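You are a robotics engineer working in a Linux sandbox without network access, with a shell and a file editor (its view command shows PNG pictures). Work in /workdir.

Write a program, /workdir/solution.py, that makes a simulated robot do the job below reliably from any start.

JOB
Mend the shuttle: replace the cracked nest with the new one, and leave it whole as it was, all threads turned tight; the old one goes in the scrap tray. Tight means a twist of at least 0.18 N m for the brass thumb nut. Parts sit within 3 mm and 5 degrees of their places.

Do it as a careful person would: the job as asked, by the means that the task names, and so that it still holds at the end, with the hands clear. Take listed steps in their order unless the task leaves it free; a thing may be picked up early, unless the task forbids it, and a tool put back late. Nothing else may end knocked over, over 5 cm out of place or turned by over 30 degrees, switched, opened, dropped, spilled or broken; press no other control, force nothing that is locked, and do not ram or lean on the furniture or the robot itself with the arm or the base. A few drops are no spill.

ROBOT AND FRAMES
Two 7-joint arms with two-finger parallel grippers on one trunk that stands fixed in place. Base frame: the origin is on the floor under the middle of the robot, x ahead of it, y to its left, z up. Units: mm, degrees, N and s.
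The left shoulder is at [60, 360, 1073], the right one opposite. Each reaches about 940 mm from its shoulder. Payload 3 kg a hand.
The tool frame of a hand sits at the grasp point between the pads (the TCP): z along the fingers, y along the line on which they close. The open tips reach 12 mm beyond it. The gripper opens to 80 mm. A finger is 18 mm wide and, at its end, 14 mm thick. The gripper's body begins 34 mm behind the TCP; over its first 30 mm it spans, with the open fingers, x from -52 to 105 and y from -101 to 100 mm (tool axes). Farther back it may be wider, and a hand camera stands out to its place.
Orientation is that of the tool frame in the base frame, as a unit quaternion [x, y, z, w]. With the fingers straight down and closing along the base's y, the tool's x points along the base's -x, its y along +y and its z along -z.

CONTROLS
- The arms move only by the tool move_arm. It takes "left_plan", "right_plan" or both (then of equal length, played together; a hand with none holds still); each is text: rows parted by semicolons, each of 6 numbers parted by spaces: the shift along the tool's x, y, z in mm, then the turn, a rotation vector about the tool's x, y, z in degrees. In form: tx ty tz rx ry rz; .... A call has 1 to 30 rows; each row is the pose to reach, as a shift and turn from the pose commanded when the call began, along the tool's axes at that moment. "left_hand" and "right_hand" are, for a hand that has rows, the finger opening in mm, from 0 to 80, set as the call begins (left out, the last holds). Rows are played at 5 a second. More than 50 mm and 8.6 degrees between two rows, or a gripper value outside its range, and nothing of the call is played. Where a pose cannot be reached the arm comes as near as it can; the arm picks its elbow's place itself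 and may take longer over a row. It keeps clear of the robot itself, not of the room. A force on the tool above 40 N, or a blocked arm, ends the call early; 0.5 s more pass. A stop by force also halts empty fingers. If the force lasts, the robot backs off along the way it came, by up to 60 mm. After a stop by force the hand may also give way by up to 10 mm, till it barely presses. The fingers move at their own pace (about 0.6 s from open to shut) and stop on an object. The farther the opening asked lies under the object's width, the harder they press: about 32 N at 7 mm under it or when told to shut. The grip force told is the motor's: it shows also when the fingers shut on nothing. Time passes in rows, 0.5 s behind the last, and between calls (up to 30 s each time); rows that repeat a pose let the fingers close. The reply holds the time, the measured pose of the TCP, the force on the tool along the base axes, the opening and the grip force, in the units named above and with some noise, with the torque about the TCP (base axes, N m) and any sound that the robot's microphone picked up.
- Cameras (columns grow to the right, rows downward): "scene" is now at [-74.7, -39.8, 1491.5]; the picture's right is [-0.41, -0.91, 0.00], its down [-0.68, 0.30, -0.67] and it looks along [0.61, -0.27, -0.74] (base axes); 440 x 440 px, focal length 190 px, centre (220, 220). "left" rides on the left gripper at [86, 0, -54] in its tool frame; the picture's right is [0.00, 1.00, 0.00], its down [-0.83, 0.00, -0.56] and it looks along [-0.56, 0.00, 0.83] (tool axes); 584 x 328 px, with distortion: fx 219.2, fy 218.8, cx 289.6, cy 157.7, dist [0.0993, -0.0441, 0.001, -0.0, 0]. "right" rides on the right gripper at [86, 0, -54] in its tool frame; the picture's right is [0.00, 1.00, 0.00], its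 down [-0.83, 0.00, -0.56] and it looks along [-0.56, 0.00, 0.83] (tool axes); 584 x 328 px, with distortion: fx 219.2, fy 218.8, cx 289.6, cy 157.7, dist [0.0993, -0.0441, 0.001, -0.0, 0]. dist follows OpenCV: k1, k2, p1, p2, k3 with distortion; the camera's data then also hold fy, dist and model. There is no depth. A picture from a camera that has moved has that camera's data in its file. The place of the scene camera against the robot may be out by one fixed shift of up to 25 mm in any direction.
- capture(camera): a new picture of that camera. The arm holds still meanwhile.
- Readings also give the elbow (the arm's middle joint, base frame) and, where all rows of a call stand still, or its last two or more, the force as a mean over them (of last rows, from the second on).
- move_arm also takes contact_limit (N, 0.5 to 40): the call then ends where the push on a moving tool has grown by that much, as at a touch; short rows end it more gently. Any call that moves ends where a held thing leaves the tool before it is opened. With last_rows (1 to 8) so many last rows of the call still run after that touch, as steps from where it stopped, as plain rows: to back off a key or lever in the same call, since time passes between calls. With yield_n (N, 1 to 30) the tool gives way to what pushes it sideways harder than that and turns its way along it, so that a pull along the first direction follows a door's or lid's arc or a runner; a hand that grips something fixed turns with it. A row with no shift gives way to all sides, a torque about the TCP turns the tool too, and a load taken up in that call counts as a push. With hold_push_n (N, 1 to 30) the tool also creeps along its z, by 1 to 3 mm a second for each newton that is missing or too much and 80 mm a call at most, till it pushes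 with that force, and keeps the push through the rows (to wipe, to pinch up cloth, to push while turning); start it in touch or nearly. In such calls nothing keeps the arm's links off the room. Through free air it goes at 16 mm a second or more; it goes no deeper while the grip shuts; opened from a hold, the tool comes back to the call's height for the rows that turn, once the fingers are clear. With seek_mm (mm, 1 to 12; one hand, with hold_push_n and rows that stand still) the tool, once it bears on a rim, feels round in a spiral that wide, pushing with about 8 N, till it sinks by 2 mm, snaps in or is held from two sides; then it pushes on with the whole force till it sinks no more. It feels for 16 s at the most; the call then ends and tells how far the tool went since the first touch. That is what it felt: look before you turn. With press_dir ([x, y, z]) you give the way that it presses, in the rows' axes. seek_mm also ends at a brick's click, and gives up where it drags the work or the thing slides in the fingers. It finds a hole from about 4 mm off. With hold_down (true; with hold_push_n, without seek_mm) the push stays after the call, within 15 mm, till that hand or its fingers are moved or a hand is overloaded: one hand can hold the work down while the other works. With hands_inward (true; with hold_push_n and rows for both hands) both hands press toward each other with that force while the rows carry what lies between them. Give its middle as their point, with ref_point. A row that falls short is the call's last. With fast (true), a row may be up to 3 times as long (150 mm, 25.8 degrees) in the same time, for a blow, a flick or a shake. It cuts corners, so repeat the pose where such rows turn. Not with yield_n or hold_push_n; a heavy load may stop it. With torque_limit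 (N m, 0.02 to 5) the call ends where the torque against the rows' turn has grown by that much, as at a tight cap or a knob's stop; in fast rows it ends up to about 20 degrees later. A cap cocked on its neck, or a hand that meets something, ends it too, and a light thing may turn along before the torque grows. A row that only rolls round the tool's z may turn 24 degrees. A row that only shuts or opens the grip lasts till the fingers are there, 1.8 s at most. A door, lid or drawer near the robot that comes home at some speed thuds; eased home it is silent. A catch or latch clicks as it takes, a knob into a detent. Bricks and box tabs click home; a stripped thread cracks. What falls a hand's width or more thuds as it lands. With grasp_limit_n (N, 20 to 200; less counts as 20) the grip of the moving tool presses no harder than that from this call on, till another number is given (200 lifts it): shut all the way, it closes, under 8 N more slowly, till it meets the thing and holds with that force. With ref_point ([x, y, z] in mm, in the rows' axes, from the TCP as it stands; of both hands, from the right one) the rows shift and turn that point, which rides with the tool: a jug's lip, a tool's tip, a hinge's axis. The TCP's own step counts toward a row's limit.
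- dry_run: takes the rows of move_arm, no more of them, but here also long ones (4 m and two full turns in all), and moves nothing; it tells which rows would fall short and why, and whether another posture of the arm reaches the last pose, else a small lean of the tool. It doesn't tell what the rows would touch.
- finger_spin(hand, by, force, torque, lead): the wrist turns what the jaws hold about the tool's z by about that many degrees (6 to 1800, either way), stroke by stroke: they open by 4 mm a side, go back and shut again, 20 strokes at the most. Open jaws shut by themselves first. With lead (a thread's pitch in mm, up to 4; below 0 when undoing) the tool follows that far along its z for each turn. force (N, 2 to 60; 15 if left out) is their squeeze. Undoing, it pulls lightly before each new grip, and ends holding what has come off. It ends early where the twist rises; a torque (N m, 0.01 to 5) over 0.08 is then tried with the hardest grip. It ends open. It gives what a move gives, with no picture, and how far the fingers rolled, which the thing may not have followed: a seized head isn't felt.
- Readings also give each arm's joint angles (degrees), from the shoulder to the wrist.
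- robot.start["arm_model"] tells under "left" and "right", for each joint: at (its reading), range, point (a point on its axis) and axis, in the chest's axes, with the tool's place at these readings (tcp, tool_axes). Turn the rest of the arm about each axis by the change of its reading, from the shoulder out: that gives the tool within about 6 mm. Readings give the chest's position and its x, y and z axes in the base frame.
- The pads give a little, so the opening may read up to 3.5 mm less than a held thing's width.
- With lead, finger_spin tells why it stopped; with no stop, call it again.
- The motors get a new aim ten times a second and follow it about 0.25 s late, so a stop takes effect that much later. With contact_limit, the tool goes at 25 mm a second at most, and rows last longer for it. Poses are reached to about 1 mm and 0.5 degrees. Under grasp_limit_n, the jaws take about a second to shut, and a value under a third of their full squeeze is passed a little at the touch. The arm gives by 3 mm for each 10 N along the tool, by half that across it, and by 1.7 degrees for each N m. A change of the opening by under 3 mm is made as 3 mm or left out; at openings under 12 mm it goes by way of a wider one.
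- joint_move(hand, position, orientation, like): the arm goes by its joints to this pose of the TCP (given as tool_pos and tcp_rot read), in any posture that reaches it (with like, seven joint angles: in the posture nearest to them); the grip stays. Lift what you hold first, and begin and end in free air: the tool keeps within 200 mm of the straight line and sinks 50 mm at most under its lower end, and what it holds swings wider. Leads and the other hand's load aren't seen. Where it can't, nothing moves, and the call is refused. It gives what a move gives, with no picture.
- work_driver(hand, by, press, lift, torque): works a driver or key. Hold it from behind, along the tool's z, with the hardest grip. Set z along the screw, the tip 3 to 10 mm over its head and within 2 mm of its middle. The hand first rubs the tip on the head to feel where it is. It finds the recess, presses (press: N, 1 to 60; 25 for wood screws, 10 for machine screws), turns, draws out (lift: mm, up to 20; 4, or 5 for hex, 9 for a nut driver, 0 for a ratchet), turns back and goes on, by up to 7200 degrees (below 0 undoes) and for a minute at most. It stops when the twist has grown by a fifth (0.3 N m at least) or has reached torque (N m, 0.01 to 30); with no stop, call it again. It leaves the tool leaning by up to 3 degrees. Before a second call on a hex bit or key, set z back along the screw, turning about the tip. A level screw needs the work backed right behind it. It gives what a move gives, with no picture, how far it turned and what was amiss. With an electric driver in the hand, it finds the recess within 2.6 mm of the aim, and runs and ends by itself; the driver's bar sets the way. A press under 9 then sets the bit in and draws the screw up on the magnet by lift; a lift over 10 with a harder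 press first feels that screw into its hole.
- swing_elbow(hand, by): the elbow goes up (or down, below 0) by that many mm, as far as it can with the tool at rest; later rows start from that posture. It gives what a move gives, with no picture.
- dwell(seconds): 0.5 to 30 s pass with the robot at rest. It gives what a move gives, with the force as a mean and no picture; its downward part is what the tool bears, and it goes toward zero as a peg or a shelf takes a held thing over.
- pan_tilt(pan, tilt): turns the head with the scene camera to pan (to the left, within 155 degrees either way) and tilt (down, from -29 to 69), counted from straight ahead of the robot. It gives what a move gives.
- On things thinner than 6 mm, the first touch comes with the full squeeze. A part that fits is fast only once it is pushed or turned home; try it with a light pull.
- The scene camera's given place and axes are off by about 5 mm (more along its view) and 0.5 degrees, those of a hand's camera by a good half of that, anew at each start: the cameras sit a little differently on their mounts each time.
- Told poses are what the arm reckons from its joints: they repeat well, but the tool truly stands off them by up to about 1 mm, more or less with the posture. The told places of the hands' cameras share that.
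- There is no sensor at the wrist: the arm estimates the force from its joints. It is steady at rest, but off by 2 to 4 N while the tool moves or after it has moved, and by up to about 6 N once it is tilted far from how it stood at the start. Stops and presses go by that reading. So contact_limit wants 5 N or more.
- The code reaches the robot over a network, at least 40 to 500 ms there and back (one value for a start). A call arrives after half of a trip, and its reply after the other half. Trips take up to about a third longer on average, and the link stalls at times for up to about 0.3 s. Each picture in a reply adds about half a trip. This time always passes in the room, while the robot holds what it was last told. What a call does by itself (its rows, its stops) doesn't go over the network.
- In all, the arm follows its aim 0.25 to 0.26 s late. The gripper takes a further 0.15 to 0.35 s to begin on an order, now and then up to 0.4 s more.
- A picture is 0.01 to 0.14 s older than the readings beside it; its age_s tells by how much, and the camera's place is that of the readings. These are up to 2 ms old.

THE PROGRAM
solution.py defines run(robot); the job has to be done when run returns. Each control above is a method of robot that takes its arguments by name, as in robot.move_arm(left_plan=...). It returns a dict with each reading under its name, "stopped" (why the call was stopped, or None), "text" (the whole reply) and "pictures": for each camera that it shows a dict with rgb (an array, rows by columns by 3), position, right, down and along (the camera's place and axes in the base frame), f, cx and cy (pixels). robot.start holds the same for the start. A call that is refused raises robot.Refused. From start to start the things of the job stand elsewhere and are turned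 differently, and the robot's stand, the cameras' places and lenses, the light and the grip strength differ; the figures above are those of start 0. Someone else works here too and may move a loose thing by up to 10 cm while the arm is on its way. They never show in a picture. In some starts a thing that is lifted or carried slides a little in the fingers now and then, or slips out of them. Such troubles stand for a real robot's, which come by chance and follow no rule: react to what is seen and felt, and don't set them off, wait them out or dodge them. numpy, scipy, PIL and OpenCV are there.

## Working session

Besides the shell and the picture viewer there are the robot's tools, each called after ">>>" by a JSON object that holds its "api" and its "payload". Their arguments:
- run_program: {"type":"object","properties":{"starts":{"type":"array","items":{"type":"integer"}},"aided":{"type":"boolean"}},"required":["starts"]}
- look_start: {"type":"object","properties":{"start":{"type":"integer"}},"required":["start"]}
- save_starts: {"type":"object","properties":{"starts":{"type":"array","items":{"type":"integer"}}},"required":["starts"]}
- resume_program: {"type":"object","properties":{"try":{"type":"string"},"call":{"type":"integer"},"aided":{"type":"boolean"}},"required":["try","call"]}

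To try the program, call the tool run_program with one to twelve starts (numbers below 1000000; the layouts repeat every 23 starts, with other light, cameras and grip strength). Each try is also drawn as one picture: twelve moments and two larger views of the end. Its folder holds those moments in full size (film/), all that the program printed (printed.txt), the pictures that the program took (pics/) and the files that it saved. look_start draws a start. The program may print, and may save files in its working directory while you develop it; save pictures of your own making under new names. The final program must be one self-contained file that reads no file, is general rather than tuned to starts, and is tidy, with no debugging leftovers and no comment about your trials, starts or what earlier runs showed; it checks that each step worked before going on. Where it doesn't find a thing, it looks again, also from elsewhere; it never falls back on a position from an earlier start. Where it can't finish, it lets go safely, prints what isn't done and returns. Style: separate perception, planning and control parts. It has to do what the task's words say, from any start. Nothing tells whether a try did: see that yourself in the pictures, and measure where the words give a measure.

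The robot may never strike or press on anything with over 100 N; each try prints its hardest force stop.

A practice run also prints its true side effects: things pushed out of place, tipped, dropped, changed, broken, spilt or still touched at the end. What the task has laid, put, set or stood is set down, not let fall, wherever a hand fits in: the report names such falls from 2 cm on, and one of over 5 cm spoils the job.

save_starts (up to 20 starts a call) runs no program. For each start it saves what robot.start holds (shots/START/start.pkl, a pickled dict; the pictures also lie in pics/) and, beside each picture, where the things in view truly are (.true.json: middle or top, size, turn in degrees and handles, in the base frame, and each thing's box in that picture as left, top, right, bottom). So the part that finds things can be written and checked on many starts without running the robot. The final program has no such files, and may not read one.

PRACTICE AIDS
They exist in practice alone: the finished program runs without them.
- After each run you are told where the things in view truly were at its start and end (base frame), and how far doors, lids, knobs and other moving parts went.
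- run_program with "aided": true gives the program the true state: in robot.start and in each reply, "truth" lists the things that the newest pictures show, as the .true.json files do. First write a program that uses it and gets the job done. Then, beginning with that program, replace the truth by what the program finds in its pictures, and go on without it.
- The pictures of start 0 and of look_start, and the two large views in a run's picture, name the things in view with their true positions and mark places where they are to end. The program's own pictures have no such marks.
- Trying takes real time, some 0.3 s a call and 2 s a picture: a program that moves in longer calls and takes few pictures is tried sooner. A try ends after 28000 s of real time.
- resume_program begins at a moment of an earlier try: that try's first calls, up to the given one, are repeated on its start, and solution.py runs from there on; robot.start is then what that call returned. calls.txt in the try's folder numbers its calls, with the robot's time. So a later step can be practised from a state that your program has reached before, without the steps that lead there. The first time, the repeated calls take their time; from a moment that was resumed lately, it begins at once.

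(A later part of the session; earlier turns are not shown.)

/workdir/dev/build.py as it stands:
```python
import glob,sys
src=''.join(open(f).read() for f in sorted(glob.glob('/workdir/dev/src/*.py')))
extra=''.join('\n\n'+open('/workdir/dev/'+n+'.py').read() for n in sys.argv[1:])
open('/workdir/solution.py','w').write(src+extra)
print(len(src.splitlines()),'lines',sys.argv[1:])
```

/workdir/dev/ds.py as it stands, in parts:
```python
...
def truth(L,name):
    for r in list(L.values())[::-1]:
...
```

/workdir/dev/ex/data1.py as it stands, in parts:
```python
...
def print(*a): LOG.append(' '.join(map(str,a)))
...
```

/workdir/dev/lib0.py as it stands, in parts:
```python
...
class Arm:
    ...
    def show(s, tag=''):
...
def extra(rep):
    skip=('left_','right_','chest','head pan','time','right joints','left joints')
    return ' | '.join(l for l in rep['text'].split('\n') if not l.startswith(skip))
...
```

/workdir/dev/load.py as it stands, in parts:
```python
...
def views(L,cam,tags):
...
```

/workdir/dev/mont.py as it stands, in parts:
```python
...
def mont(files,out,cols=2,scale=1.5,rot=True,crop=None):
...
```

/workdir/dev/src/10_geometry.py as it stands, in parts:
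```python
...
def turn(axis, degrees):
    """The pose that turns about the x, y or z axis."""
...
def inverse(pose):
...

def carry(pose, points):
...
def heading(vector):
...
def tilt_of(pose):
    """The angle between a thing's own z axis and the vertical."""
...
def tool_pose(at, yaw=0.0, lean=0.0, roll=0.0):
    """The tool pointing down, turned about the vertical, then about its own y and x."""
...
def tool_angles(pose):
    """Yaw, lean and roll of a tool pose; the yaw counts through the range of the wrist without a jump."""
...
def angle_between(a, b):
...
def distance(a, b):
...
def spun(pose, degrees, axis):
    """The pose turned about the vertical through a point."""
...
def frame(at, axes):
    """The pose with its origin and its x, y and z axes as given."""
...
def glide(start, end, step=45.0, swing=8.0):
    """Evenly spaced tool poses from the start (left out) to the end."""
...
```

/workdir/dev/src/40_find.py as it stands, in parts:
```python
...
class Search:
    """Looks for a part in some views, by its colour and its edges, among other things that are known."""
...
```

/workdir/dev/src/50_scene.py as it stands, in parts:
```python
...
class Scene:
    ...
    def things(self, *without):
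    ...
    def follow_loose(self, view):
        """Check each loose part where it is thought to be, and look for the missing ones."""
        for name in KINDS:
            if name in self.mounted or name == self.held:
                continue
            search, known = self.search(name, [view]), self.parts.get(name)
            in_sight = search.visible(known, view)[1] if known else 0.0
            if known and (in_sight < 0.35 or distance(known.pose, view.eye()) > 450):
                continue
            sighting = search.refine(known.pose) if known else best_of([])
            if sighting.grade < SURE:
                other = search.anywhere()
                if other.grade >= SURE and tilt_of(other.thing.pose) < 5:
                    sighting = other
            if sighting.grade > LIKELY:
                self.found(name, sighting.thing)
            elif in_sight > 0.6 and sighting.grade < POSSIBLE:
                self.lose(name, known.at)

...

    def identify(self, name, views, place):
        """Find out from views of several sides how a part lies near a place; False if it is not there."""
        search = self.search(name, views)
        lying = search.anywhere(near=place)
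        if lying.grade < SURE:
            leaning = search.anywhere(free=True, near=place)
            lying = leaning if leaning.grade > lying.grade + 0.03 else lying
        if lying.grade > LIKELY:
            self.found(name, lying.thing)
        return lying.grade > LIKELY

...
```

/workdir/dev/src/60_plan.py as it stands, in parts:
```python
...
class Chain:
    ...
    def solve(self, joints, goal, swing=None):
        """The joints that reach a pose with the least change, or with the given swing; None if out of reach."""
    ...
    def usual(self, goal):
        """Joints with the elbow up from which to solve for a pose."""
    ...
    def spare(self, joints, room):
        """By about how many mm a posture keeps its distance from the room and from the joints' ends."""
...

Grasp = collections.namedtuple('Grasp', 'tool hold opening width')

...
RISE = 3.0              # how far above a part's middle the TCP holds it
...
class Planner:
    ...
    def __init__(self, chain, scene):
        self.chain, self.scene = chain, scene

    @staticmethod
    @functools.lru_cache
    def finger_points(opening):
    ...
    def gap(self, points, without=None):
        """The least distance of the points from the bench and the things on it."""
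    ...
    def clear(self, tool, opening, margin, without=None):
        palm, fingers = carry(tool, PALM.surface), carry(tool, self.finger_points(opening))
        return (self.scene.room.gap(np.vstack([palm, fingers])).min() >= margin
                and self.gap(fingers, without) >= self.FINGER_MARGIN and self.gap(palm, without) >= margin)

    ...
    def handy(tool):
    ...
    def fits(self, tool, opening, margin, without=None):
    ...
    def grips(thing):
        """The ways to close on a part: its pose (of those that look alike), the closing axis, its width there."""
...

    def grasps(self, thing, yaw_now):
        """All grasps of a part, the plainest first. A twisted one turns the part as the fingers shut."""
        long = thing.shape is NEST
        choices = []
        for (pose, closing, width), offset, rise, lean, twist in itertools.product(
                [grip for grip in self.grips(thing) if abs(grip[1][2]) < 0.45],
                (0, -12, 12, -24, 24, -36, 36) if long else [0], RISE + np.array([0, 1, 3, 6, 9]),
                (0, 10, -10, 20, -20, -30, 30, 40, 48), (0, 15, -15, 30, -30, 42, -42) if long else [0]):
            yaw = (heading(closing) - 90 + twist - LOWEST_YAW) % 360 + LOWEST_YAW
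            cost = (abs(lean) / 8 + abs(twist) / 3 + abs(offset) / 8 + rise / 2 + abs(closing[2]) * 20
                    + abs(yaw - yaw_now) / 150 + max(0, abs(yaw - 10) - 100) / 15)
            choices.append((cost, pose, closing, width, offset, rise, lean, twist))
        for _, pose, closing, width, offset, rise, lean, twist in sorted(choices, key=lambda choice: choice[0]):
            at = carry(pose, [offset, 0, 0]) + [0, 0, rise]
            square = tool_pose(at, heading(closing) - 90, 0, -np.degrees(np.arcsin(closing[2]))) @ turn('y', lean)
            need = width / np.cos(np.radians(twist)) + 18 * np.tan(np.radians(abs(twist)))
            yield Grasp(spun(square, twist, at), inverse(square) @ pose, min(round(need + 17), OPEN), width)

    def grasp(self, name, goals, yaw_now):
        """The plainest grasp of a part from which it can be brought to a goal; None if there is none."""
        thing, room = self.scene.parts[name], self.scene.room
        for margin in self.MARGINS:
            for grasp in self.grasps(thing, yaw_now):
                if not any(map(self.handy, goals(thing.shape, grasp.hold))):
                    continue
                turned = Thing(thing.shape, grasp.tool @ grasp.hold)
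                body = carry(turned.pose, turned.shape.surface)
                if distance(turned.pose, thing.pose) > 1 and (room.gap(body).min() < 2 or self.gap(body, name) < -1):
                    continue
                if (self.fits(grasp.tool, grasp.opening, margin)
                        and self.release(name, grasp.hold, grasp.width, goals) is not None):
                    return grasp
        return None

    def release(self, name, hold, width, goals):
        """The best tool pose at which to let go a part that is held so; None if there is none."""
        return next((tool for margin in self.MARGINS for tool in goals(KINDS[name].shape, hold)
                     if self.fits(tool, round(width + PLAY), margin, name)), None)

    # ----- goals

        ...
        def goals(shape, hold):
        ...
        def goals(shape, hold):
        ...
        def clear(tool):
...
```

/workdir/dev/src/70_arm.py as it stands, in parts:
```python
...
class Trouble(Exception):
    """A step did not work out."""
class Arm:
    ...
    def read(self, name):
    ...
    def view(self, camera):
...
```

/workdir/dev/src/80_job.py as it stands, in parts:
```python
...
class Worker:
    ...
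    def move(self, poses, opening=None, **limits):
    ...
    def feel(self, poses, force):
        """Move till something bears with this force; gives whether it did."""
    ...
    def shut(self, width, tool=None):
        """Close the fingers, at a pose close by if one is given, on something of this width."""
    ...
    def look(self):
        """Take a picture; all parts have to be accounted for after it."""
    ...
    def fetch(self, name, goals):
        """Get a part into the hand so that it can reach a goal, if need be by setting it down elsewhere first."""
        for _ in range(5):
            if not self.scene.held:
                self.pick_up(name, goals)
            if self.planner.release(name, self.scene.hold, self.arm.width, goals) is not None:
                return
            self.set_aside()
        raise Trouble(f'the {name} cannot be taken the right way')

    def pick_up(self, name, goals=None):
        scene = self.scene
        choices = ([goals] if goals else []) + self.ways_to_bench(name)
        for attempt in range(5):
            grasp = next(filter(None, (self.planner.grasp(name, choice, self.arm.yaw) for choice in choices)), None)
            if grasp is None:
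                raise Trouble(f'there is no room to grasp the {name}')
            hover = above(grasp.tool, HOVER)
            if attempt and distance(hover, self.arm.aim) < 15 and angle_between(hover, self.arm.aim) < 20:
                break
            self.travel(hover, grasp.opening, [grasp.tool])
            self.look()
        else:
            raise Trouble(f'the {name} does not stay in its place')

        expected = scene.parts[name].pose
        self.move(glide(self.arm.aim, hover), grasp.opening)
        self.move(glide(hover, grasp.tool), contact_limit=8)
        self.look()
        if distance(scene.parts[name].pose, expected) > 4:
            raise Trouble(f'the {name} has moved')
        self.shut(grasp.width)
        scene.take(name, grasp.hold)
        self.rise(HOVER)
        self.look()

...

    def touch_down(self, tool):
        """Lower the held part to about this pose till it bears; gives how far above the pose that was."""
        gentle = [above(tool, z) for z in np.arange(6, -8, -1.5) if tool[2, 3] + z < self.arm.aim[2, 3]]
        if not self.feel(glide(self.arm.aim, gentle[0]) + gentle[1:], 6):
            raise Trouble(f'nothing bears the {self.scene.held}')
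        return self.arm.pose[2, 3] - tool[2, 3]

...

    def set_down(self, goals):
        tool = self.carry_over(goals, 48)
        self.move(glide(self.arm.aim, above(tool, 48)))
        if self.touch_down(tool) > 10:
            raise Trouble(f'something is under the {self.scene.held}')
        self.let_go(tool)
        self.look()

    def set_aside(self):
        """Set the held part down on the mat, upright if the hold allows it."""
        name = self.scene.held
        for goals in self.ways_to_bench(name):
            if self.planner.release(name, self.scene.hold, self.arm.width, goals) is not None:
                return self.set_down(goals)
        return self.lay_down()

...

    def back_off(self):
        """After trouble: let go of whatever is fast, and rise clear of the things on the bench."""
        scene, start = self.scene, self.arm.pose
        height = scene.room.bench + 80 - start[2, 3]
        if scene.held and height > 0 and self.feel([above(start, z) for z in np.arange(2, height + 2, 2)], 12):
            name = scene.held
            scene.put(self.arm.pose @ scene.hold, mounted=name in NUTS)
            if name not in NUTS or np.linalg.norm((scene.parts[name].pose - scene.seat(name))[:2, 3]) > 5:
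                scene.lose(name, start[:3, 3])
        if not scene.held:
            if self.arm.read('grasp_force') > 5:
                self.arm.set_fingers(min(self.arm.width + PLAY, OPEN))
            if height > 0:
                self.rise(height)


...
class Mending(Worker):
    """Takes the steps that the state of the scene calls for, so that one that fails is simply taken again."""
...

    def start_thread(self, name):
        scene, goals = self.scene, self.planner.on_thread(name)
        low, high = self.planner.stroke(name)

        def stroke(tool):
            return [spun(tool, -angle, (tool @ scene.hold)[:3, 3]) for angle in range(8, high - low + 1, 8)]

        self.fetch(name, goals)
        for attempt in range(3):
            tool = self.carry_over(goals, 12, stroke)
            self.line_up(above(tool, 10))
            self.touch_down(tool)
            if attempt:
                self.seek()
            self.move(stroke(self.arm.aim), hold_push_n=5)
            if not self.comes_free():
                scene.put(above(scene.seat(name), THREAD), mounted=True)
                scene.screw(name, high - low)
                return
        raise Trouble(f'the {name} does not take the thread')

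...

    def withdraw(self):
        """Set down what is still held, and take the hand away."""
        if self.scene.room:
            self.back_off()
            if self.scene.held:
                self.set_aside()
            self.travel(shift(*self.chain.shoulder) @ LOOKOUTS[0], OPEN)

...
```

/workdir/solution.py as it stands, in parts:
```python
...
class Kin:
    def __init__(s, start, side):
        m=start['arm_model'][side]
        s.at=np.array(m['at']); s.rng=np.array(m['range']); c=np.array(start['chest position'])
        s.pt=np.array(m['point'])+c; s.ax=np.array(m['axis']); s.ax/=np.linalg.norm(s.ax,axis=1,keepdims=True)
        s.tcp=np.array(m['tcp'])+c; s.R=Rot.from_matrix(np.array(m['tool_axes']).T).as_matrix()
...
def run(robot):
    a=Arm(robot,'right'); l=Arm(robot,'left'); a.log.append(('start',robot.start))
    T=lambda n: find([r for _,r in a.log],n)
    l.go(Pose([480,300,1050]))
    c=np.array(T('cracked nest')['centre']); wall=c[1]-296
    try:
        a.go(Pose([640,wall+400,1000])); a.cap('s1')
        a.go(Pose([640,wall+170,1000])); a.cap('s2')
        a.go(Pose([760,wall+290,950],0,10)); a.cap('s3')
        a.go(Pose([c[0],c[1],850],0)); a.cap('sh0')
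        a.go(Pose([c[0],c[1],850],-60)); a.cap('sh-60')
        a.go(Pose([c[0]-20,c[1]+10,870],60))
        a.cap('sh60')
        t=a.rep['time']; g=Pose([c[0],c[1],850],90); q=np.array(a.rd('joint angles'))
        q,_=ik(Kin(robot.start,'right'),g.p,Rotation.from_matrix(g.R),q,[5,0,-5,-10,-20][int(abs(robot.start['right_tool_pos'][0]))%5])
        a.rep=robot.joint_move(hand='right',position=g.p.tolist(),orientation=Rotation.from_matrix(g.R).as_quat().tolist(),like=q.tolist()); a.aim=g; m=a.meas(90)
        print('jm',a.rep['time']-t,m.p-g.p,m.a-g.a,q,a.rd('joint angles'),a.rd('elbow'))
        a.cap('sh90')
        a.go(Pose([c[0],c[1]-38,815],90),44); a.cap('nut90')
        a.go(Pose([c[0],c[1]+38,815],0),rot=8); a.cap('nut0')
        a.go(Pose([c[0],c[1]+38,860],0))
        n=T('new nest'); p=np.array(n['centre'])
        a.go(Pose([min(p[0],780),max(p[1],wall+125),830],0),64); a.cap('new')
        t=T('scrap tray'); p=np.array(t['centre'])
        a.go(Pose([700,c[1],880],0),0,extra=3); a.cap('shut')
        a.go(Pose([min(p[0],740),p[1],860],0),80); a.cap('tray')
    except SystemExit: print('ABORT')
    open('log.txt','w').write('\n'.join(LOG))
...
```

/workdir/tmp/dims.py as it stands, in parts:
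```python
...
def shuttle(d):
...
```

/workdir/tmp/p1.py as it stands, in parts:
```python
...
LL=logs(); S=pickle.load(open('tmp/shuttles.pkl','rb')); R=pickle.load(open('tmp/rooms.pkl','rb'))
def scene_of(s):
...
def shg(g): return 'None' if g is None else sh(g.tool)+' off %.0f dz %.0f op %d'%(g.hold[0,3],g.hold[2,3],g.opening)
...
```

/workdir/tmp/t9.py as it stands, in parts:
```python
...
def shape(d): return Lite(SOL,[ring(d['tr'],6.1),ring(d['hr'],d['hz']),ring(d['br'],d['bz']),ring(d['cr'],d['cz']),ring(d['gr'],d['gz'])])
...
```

```bash
cd /workdir; cat > tmp/p2.py <<'E'
exec(open('tmp/p1.py').read().split("if __name__")[0])
s=int(sys.argv[1]); sc,pl=scene_of(s); room=sc.room
for n in NUTS+('old nest',): del sc.parts[n]
th=sc.parts['new nest']; rows=[]
for g in pl.grasps(th,0):
    if not pl.handy(g.tool): continue
    palm,fing=carry(g.tool,PALM.surface),carry(g.tool,pl.finger_points(g.opening))
    a=room.gap(np.vstack([palm,fing])).min(); b=pl.gap(fing); c=pl.gap(palm)
    if min(a,c)>-8 and b>0:
        j=pl.chain.solve(pl.chain.usual(g.tool),g.tool,-15)
        rows.append((min(a-5,c-5,b-2.2,pl.chain.spare(j,room)/3),shg(g),a,b,c,pl.chain.spare(j,room),None if j is None else j.round()))
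for r in sorted(rows,key=lambda r:-r[0])[:25]: print('%.1f %s room %.1f fing %.1f palm %.1f spare %.0f %s'%r)
print(truth(LL[s],'leaflet'))
im=cv2.applyColorMap((np.sqrt(room.heights.clip(0,300)/300)*255).astype(np.uint8),cv2.COLORMAP_JET); im=cv2.resize(im,None,fx=4,fy=4,interpolation=cv2.INTER_NEAREST)
for th in sc.things():
    for so in th.shape.solids:
        p=((carry(th.pose,so.corners)-room.origin)[:,1::-1]/6*4+2).astype(np.int32); cv2.polylines(im,[cv2.convexHull(p)],True,(255,255,255))
L=LL[s]; mont([np.ascontiguousarray(im[::-1,::-1])]+[np.ascontiguousarray(cv2.resize(L[t]['pictures']['right']['rgb'][::-1,::-1,::-1],(640,460))) for t in ('s2','s3','sh60')],'tmp/m0.png',cols=2,scale=1,rot=False)
E
python tmp/p2.py 4
```

```text
-2.1 [ 859. -231.  744.] [-114.   40.   -0.] off 1 dz 17 op 57 room 24.0 fing 0.1 palm 4.1 spare 62 [ 13.  73. -15.  57.  71.  49.  76.]
-2.7 [ 879. -187.  744.] [ 24. -20.  -0.] off 38 dz -1 op 80 room 37.7 fing 2.8 palm 2.3 spare 22 [ 19.  77. -15.  49.  28.  37. -26.]
-2.8 [ 879. -187.  741.] [ 24. -20.  -0.] off 37 dz -4 op 80 room 36.4 fing 2.0 palm 2.2 spare 19 [ 19.  78. -15.  49.  28.  37. -26.]
-3.0 [ 879. -187.  744.] [ 36. -20.  -0.] off 38 dz -1 op 74 room 29.0 fing 5.9 palm 2.0 spare 5 [ 18.  78. -15.  46.  33.  41. -41.]
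-3.0 [ 859. -231.  738.] [-114.   40.   -0.] off 5 dz 12 op 57 room 20.8 fing 0.1 palm 2.0 spare 57 [ 13.  74. -15.  56.  71.  49.  76.]
-3.0 [ 859. -231.  741.] [-114.   40.   -0.] off 3 dz 15 op 57 room 24.0 fing 0.1 palm 2.0 spare 60 [ 13.  73. -15.  57.  71.  49.  76.]
-3.9 [ 864. -220.  735.] [ 24. -10.  -0.] off 1 dz 3 op 80 room 49.3 fing 1.4 palm 1.1 spare -4 [ 16.  79. -15.  44.  22.  49. -22.]
-3.9 [ 864. -220.  736.] [ 24. -10.  -0.] off 1 dz 4 op 80 room 49.3 fing 1.7 palm 1.1 spare -3 [ 16.  79. -15.  44.  22.  49. -22.]
-3.9 [ 864. -220.  738.] [ 24. -10.  -0.] off 1 dz 6 op 80 room 49.3 fing 1.7 palm 1.1 spare -1 [ 17.  78. -15.  45.  22.  49. -22.]
-3.9 [ 864. -220.  741.] [ 24. -10.  -0.] off 2 dz 9 op 80 room 50.9 fing 1.7 palm 1.1 spare 2 [ 17.  78. -15.  45.  22.  49. -23.]
-3.9 [ 864. -220.  744.] [ 24. -10.  -0.] off 2 dz 12 op 80 room 50.9 fing 1.7 palm 1.1 spare 5 [ 17.  77. -15.  46.  22.  49. -23.]
-4.3 [ 874. -198.  738.] [ 24. -20.  -0.] off 25 dz -3 op 80 room 42.4 fing 2.0 palm 0.7 spare 40 [ 19.  76. -15.  53.  30.  35. -28.]
-4.3 [ 874. -198.  741.] [ 24. -20.  -0.] off 26 dz 0 op 80 room 42.4 fing 2.0 palm 0.7 spare 42 [ 19.  75. -15.  53.  30.  35. -28.]
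-4.3 [ 874. -198.  744.] [ 24. -20.  -0.] off 27 dz 3 op 80 room 43.5 fing 2.8 palm 0.7 spare 45 [ 20.  75. -15.  54.  30.  35. -28.]
-4.4 [ 879. -187.  738.] [ 24. -20.  -0.] off 36 dz -7 op 80 room 36.4 fing 2.0 palm 0.6 spare 16 [ 19.  78. -15.  48.  28.  37. -26.]
-4.8 [ 869. -209.  735.] [ 24. -20.  -0.] off 12 dz -1 op 80 room 48.0 fing 0.4 palm 0.2 spare 58 [ 19.  74. -15.  57.  31.  33. -30.]
-4.8 [ 869. -209.  736.] [ 24. -20.  -0.] off 13 dz -0 op 80 room 48.0 fing 0.6 palm 0.2 spare 58 [ 19.  74. -15.  57.  31.  33. -30.]
-4.8 [ 869. -209.  738.] [ 24. -20.  -0.] off 13 dz 2 op 80 room 48.3 fing 0.6 palm 0.2 spare 60 [ 19.  74. -15.  57.  31.  33. -30.]
-4.8 [ 869. -209.  741.] [ 24. -20.  -0.] off 14 dz 4 op 80 room 48.3 fing 0.6 palm 0.2 spare 62 [ 19.  73. -15.  57.  31.  33. -30.]
-4.8 [ 869. -209.  744.] [ 24. -20.  -0.] off 15 dz 7 op 80 room 48.7 fing 0.6 palm 0.2 spare 64 [ 19.  73. -15.  58.  31.  33. -30.]
-4.8 [ 874. -198.  736.] [ 24. -20.  -0.] off 24 dz -4 op 80 room 42.0 fing 1.4 palm 0.2 spare 38 [ 19.  76. -15.  53.  30.  35. -28.]
-4.8 [ 879. -187.  736.] [ 24. -20.  -0.] off 35 dz -9 op 80 room 36.0 fing 1.4 palm 0.2 spare 14 [ 19.  79. -15.  48.  28.  37. -26.]
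-5.1 [ 874. -198.  735.] [ 24. -20.  -0.] off 24 dz -5 op 80 room 42.0 fing 0.4 palm -0.1 spare 37 [ 19.  76. -15.  52.  30.  35. -28.]
-5.1 [ 879. -187.  735.] [ 24. -20.  -0.] off 35 dz -9 op 80 room 36.0 fing 0.4 palm -0.1 spare 13 [ 19.  79. -15.  48.  28.  37. -26.]
-5.3 [ 879. -187.  735.] [ 36. -20.  -0.] off 35 dz -9 op 74 room 26.3 fing 0.4 palm -0.3 spare -5 [ 18.  80. -15.  44.  33.  41. -41.]
{'name': 'leaflet', 'centre': [1049.0, -284.0, 853.0], 'size': [420.0, 193.0, 265.0], 'yaw': -85.0, 'tilt': 0, 'foot_top_z': [720.0, 985.0]}
```

View /workdir/tmp/m0.png

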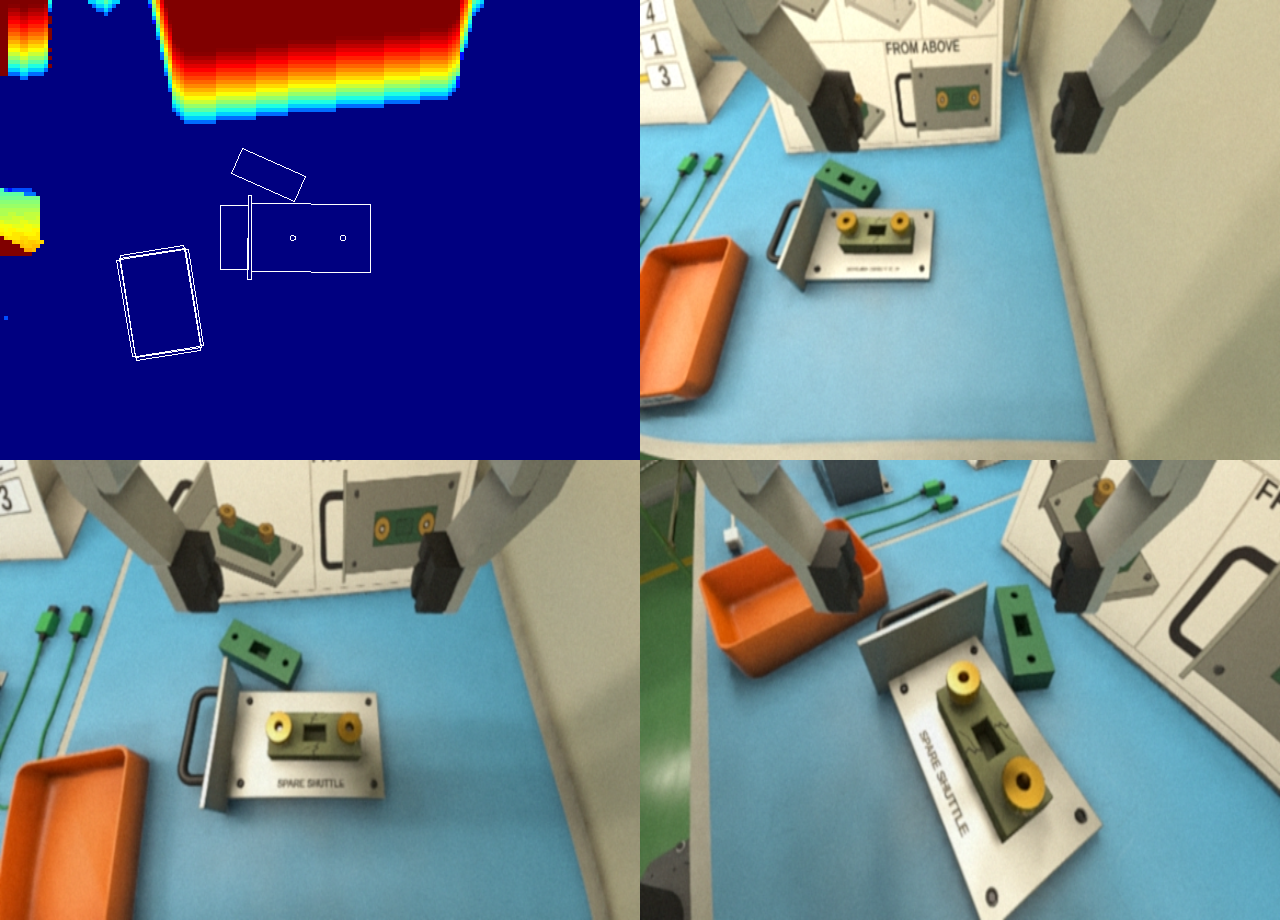

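```bash
cd /workdir; python - <<'E'
p='/workdir/dev/src/60_plan.py'; s=open(p).read()
a=s.index("    def grasps(self"); b=s.index("    def release(self")
s=s[:a]+'''    def grasps(self, thing, yaw_now):
        """All grasps of a part, the plainest first. A twisted one turns the part as the fingers shut."""
        long = thing.shape is NEST
        choices = []
        for (pose, closing, width), offset, rise, lean, twist, cramped in itertools.product(
                [grip for grip in self.grips(thing) if abs(grip[1][2]) < 0.45],
                (0, -12, 12, -24, 24, -36, 36) if long else [0],
                (RISE, 6, 9, 12, 15) if long else (RISE, 4.5, 6, 9, 11.5),
                (0, 10, -10, 20, -20, -30, 30, 40, 48),
                (0, 14, -14, 28, -28, 42, -42) if long else [0],
                (False, True)):
            yaw = (heading(closing) - 90 + twist - LOWEST_YAW) % 360 + LOWEST_YAW
            cost = (abs(lean) / 8 + abs(twist) / 3 + abs(offset) / 8 + rise / 2 + 3 * cramped + 20 * abs(closing[2])
                    + abs(yaw - yaw_now) / 150 + max(0, abs(yaw - 10) - 100) / 15)
            choices.append((cost, pose, closing, width, offset, rise, lean, twist, cramped))
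        for _, pose, closing, width, offset, rise, lean, twist, cramped in sorted(choices, key=lambda c: c[0]):
            at = carry(pose, [offset, 0, 0]) + [0, 0, rise]
            square = tool_pose(at, heading(closing) - 90, 0, -np.degrees(np.arcsin(closing[2]))) @ turn('y', lean)
            across = width / np.cos(np.radians(twist)) + 18 * np.tan(np.radians(abs(twist)))
            yield Grasp(spun(square, twist, at), inverse(square) @ pose,
                        min(round(across + (10 if cramped else 17)), OPEN), width, self.MARGINS[cramped])

    def grasp(self, name, goals, yaw_now):
        """The plainest grasp of a part from which it can be brought to a goal; None if there is none."""
        thing, room = self.scene.parts[name], self.scene.room
        for grasp in self.grasps(thing, yaw_now):
            if (any(distance(grasp.tool, tool) < 5 and angle_between(grasp.tool, tool) < 8 for tool in self.blocked)
                    or not any(map(self.handy, goals(thing.shape, grasp.hold)))
                    or not self.fits(grasp.tool, grasp.opening, grasp.margin)):
                continue
            turned = grasp.tool @ grasp.hold
            body = carry(turned, thing.shape.surface)
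            if abs(turned[:3, 0] @ thing.pose[:3, 0]) < 0.99 and thing.shape is NEST and (
                    room.gap(body).min() < 2 or self.gap(body, name) < -1):
                continue
            if self.release(name, grasp.hold, grasp.width, goals) is not None:
                return grasp
        return None

'''+s[b:]
s=s.replace("'tool hold opening width')","'tool hold opening width margin')")
s=s.replace("""        self.chain, self.scene = chain, scene
""","""        self.chain, self.scene = chain, scene
        self.blocked = []    # grasps on the way to which the hand met something
""")
s=s.replace("""        palm, fingers = carry(tool, PALM.surface), carry(tool, self.finger_points(opening))
        return (self.scene.room.gap(np.vstack([palm, fingers])).min() >= margin
                and self.gap(fingers, without) >= self.FINGER_MARGIN and self.gap(palm, without) >= margin)""",
"""        return all(self.scene.room.gap(points).min() >= margin and self.gap(points, without) >= least
                   for body, least in ((PALM.corners, margin), (self.finger_points(opening), self.FINGER_MARGIN),
                                       (PALM.surface, margin)) for points in [carry(tool, body)])""")
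open(p,'w').write(s)
p='/workdir/dev/src/80_job.py'; s=open(p).read()
s=s.replace("""        self.move(glide(hover, grasp.tool), contact_limit=8)
        self.look()
""","""        if self.feel(glide(hover, grasp.tool), 8):
            self.planner.blocked.append(grasp.tool)
            raise Trouble(f'the hand met something on its way down to the {name}')
        self.look()
""")
open(p,'w').write(s)
E
python tmp/p1.py | grep -v park
```

```text
0 strokes [(-100, 120), (-100, 120)] reach [[True, True], [True, True]] 0.2
   old [ 769. -245.  750.] [90. -0. -0.] off 0 dz 6 op 57 -> [716.   1. 742.] [-1. -0. -0.] 0.2
   new [ 642. -404.  735.] [47. -0. -0.] off 0 dz 3 op 57 -> [ 769. -245.  747.] [90. -0. -0.] 0.1
1 strokes [(-100, 120), (-100, 120)] reach [[True, True], [True, True]] 0.1
   old [ 771. -245.  750.] [90. -0. -0.] off 0 dz 6 op 57 -> [695. -41. 741.] [-14.  -0.  -0.] 0.1
   new [ 824. -380.  734.] [61. -0. -0.] off 0 dz 3 op 57 -> [ 771. -245.  747.] [90. -0. -0.] 0.1
3 strokes [(-100, 120), (-100, 120)] reach [[True, True], [True, True]] 0.1
   old [ 770. -294.  750.] [90. -0. -0.] off 0 dz 6 op 57 -> [715. -65. 742.] [ 5. -0. -0.] 0.2
   new [ 650. -316.  735.] [-71.  -0.  -0.] off 0 dz 3 op 57 -> [ 770. -294.  747.] [90. -0. -0.] 0.1
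4 strokes [(-100, 120), (-100, 120)] reach [[True, True], [True, True]] 0.1
   old [ 769. -295.  750.] [90. -0. -0.] off 0 dz 6 op 57 -> [672. -58. 742.] [ 9. -0. -0.] 0.1
   new None -> None 1.6
   stage [ 859. -231.  747.] [ 66. -30.  -0.] off -3 dz 19 op 50 -> [ 751. -451.  747.] [  0. -30.  -0.] 1.0
6 strokes [(-100, 120), (-100, 120)] reach [[True, True], [True, True]] 0.1
   old [ 770. -295.  750.] [90. -0. -0.] off 0 dz 6 op 57 -> [723. -58. 742.] [-7. -0. -0.] 0.1
   new [ 661. -352.  735.] [17. -0. -0.] off 0 dz 3 op 57 -> [ 770. -295.  747.] [90. -0. -0.] 0.0
9 strokes [(-100, 120), (-100, 120)] reach [[True, True], [True, True]] 0.1
   old [ 770. -245.  750.] [90. -0. -0.] off 0 dz 6 op 57 -> [703. -32. 742.] [35. -0. -0.] 0.1
   new [ 704. -464.  735.] [-109.   -0.   -0.] off -12 dz 3 op 80 -> [ 770. -257.  747.] [90. -0. -0.] 0.3
10 strokes [(-100, 120), (-100, 120)] reach [[True, True], [True, True]] 0.1
   old [ 769. -245.  753.] [90. 10. -0.] off -2 dz 9 op 57 -> [801. -35. 744.] [158.  10.  -0.] 0.4
   new [ 657. -432.  737.] [-16. -10.  -0.] off 1 dz 6 op 50 -> [ 769. -245.  750.] [ 90. -10.  -0.] 0.0
11 strokes [(-100, 120), (-100, 120)] reach [[True, True], [True, True]] 0.1
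   old [ 771. -244.  753.] [90. 10. -0.] off -2 dz 9 op 57 -> [796. -29. 745.] [155.  10.  -0.] 1.0
   new [ 696. -390.  735.] [49. -0. -0.] off 0 dz 3 op 57 -> [ 771. -244.  747.] [90. -0. -0.] 0.0
12 strokes [(-100, 120), (-100, 120)] reach [[True, True], [True, True]] 0.1
   old [ 770. -257.  759.] [ 90. -20.  -0.] off -6 dz 18 op 57 -> [833. -48. 751.] [  4. -20.  -0.] 6.3
   new [ 684. -404.  735.] [-26.  -0.  -0.] off 0 dz 3 op 57 -> [ 770. -245.  747.] [90. -0. -0.] 0.0
15 strokes [(-100, 120), (-100, 120)] reach [[True, True], [True, True]] 0.1
   old [ 770. -244.  751.] [90. -0. -0.] off 0 dz 6 op 57 -> [732. -29. 742.] [38. -0. -0.] 0.1
   new [ 869. -226.  738.] [ 54. -20.  -0.] off -9 dz 10 op 56 -> [ 770. -256.  751.] [ 90. -20.  -0.] 0.4
17 strokes [(-100, 120), (-100, 120)] reach [[True, True], [True, True]] 0.1
   old [ 770. -247.  750.] [90. -0. -0.] off 0 dz 6 op 57 -> [678. -37. 742.] [21. -0. -0.] 0.1
   new [ 893. -352.  747.] [ 38. -20.  -0.] off -6 dz 18 op 63 -> [ 770. -259.  759.] [ 90. -20.  -0.] 1.2
19 strokes [(-100, 120), (-100, 120)] reach [[True, True], [True, True]] 0.1
   old [ 770. -243.  750.] [90. -0. -0.] off 0 dz 6 op 57 -> [713.  -6. 742.] [-10.  -0.  -0.] 0.1
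   new [ 653. -311.  735.] [89. -0. -0.] off -12 dz 3 op 57 -> [ 770. -255.  747.] [90. -0. -0.] 0.0
```

```bash
cd /workdir; cat > dev/debug.py <<'E'
# ---------------------------------------------------------------- practice logging (not part of the final program)
import pickle as _pickle, time as _time, traceback as _tb, builtins as _b
_LOG, _SHOTS, _NOW = [], [], {'t': 0.0, 'n': 0, 'truth': None}
np.set_printoptions(precision=1, suppress=True, linewidth=250)
def _log(*a): _LOG.append('%6.1f #%d ' % (_NOW['t'], _NOW['n']) + ' '.join(map(str, a)))
def print(*a):
    _log('PRINT', *a); _b.print('%.0fs #%d' % (_NOW['t'], _NOW['n']), *[str(x)[:170] for x in a])
def _p(pose): return '%s %s' % (pose[:3, 3], tool_angles(pose))
def _t(pose): return '%s h%.1f t%.1f' % (pose[:3, 3], heading(pose[:, 0]), tilt_of(pose))
class _Robot:
    def __init__(s, r): s._r, s.start, s.Refused = r, r.start, r.Refused
    def __getattr__(s, name):
        def call(**kw):
            try: rep = getattr(s._r, name)(**kw)
            except s.Refused as e:
                _log('REFUSED', name, e); raise
            _NOW['n'] += 1; _NOW['t'] = rep.get('time', _NOW['t'])
            if rep.get('truth'): _NOW['truth'] = rep['truth']
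            if name != 'capture':
                k = {a: (b.count(';') + 1 if a.endswith('plan') else b) for a, b in kw.items() if a not in ('position', 'orientation', 'like', 'hand')}
                skip = ('left_', 'right_', 'chest', 'head pan', 'time', 'right joints', 'left joints')
                extra = ' | '.join(l for l in rep['text'].split('\n') if not l.startswith(skip))
                P = frame(rep['right_tool_pos'], Rotation.from_quat(rep['right_tcp_rot']).as_matrix().T)
                _log('  ', name[:5], ' '.join('%s=%s' % (a.replace('right_', ''), round(b, 2)) for a, b in k.items()), '->', _p(P), 'w', rep['right_width'], 'g', rep['right_grasp_force'],
                     'F', rep['right_contact_force'], 'Tz', rep['right_torque'][2], 'j3,4', rep['right_joint angles'][2:4], 'ey', rep['right_elbow'][1], extra[:160])
            return rep
        return call
def _wrap(cls, name, show=None, before=False):
    f = getattr(cls, name)
    def g(self, *a, **k):
        if before: _log(name.upper(), *[x for x in a if isinstance(x, (str, int, float))])
        t0 = _time.process_time(); r = f(self, *a, **k)
        if show: _log('   .', name, show(self, r, *a), '(%.1fs)' % (_time.process_time() - t0))
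        return r
    g.__name__ = name
    setattr(cls, name, g)
def _sight(self, r, *a): return '%s %.2f %s' % (self.kind.colour, r.grade, r.thing and _t(r.thing.pose))
for _n in ('survey', 'hunt', 'examine', 'pick_up', 'set_down', 'set_aside', 'lay_down', 'back_off'): _wrap(Worker, _n, before=True)
for _n in ('unscrew', 'park', 'start_thread', 'tighten', 'nip_up', 'scrap', 'fit', 'inspect', 'withdraw', 'seek'): _wrap(Mending, _n, before=True)
_wrap(Worker, 'touch_down', lambda s, r, *a: '%.1f' % r)
_wrap(Arm, 'twist', lambda s, r, *a: '%.2f' % r)
_wrap(Scene, 'gauge', lambda s, r, *a: '%s %s' % (a[0], r if r is None else round(r, 1)))
_wrap(Scene, 'identify', lambda s, r, *a: '%s %s' % (a[0], r and _t(s.parts[a[0]].pose)))
_wrap(Planner, 'grasp', lambda s, r, *a: r and '%s %s off %s op %d' % (a[0], _p(r.tool), r.hold[:3, 3], r.opening))
_wrap(Search, 'anywhere', _sight)
_wrap(Search, 'in_hand', lambda s, r, *a: '%.2f %s axis %s' % (r.grade, (inverse(s.views[-1].tool) @ r.thing.pose)[:3, 3], (inverse(s.views[-1].tool) @ r.thing.pose)[:3, 2] * 57.3))
_GR = []
_refine, _anywhere = Search.refine, Search.anywhere
def _refine2(self, pose, free=False):
    r = _refine(self, pose, free)
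    if not getattr(self, 'inner', False): _GR.append('%s %.2f' % (self.kind.colour, r.grade))
    return r
def _anywhere2(self, *a, **k):
    self.inner = True
    try: return _anywhere(self, *a, **k)
    finally: self.inner = False
Search.refine, Search.anywhere = _refine2, _anywhere2
_fit_shuttle = fit_shuttle
def fit_shuttle(views, pose, *a, **k):
    r = _fit_shuttle(views, pose, *a, **k)
    if len(views) == 1: _GR.append('shuttle %.2f %s' % (r[1], _t(r[0])))
    return r
def _snap(s, view):
    _SHOTS.append(dict(n=_NOW['n'], tool=view.tool, opening=view.opening, error=s.camera.error, cast=s.camera.cast, shuttle=s.shuttle.pose,
                       parts={n: t.pose for n, t in s.parts.items()}, mounted=set(s.mounted), held=s.held, hold=s.hold, missing=dict(s.missing)))
    out = ', '.join(_GR); _GR.clear()
    if _NOW['truth']:
        names = {'tray': 'scrap tray', 'old nest': 'cracked nest', 'new nest': 'new nest'}
        est = {n: t.pose for n, t in s.parts.items()}
        if s.held: est[s.held] = view.tool @ s.hold
        for n, pose in est.items():
            c = carry(pose, [0, 0, 20 if n == 'tray' else -3 if n in NUTS else 0])
            tr = [np.array(t['centre']) for t in _NOW['truth'] if t['name'] == names.get(n, 'brass thumb nut') and 'centre' in t]
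            if tr:
                e = min((c - t for t in tr), key=np.linalg.norm)
                if np.abs(e).max() > 1.3 and (n not in NUTS or len(tr) == 2 or np.abs(e).max() < 30): out += ' ERR %s %s' % (n, e)
    return out
_wrap(Scene, 'observe', lambda s, r, view: _snap(s, view))
_wrap(Scene, 'set_up', lambda s, r, views, _: _snap(s, views[-1]) + ' ' + _t(s.shuttle.pose) + ' ' + str({n: _t(t.pose) for n, t in s.parts.items()}))
_init = Mending.__init__
def _init2(self, robot): _init(self, robot); _NOW['job'] = self
Mending.__init__ = _init2
_run = run
def run(robot):
    try: _run(_Robot(robot))
    except Exception:
        _b.print(_tb.format_exc()); _log(_tb.format_exc())
    finally:
        open('log.txt', 'w').write('\n'.join(_LOG) + '\n')
        room = _NOW['job'].scene.room
        room = room and {k: (v.astype(np.float16) if k == 'gaps' else v) for k, v in room.__dict__.items() if k != 'grid'}
        _pickle.dump(dict(shots=_SHOTS, room=room, start={k: v for k, v in robot.start.items() if k != 'pictures'}), open('shots.pkl', 'wb'))
E
python dev/build.py debug; python -c "import ast;ast.parse(open('solution.py').read())"; python -m pyflakes solution.py 2>/dev/null | head
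```

```text
1801 lines ['debug']
```

>>> {"api": "run_program", "payload": {"starts": [0], "aided": true}}

```text
start 0: the program ran to its end; ended at 616 s after 337 calls; force stops 0; side effects: none; picture: runs/016_start0/film.png
truly, at the start (base frame, mm): new nest middle [642.0, -404.0, 732.0], turned 47.0 degrees; brass thumb nut middle [770.0, -207.0, 765.0], turned -90.0 degrees; brass thumb nut middle [770.0, -283.0, 765.0], turned -90.0 degrees; cracked nest middle [770.0, -245.0, 744.0], turned -90.0 degrees; scrap tray top [716.0, 1.0, 724.0], turned -91.0 degrees; white plug middle [605.0, 142.0, 726.0], turned 180.0 degrees; white plug middle [651.0, 142.0, 726.0], turned -180.0 degrees; scrap tray middle [716.0, 1.0, 740.0], turned -91.0 degrees; white test lead middle [628.0, 259.0, 722.0]; power lever middle [772.0, 257.0, 811.0], turned to -22.0 degrees (shut -22.0, open 22.0); green test lead middle [791.0, 106.0, 722.0]
truly, at the end (base frame, mm): new nest middle [770.0, -245.0, 744.0], turned 89.0 degrees; brass thumb nut middle [770.0, -207.0, 765.0], turned 28.0 degrees; brass thumb nut middle [770.0, -283.0, 765.0], turned -44.0 degrees; cracked nest middle [716.0, 1.0, 736.0], turned 179.0 degrees; scrap tray top [716.0, 1.0, 724.0], turned -91.0 degrees; scrap tray middle [716.0, 1.0, 740.0], turned -91.0 degrees; white test lead middle [628.0, 259.0, 722.0]; white plug middle [605.0, 142.0, 726.0], turned 180.0 degrees; power lever middle [772.0, 257.0, 811.0], turned to -22.0 degrees (shut -22.0, open 22.0); white plug middle [651.0, 142.0, 726.0], turned -180.0 degrees; green test lead middle [791.0, 106.0, 722.0]; leaflet middle [1034.0, -202.0, 853.0], turned -72.0 degrees
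truly, parts that move: power lever turns from -22 (shut) to 22 (open) degrees: -22 at the start, -22 to -22 on the way, -22 at the end
616s #337 The shuttle is mended.
```

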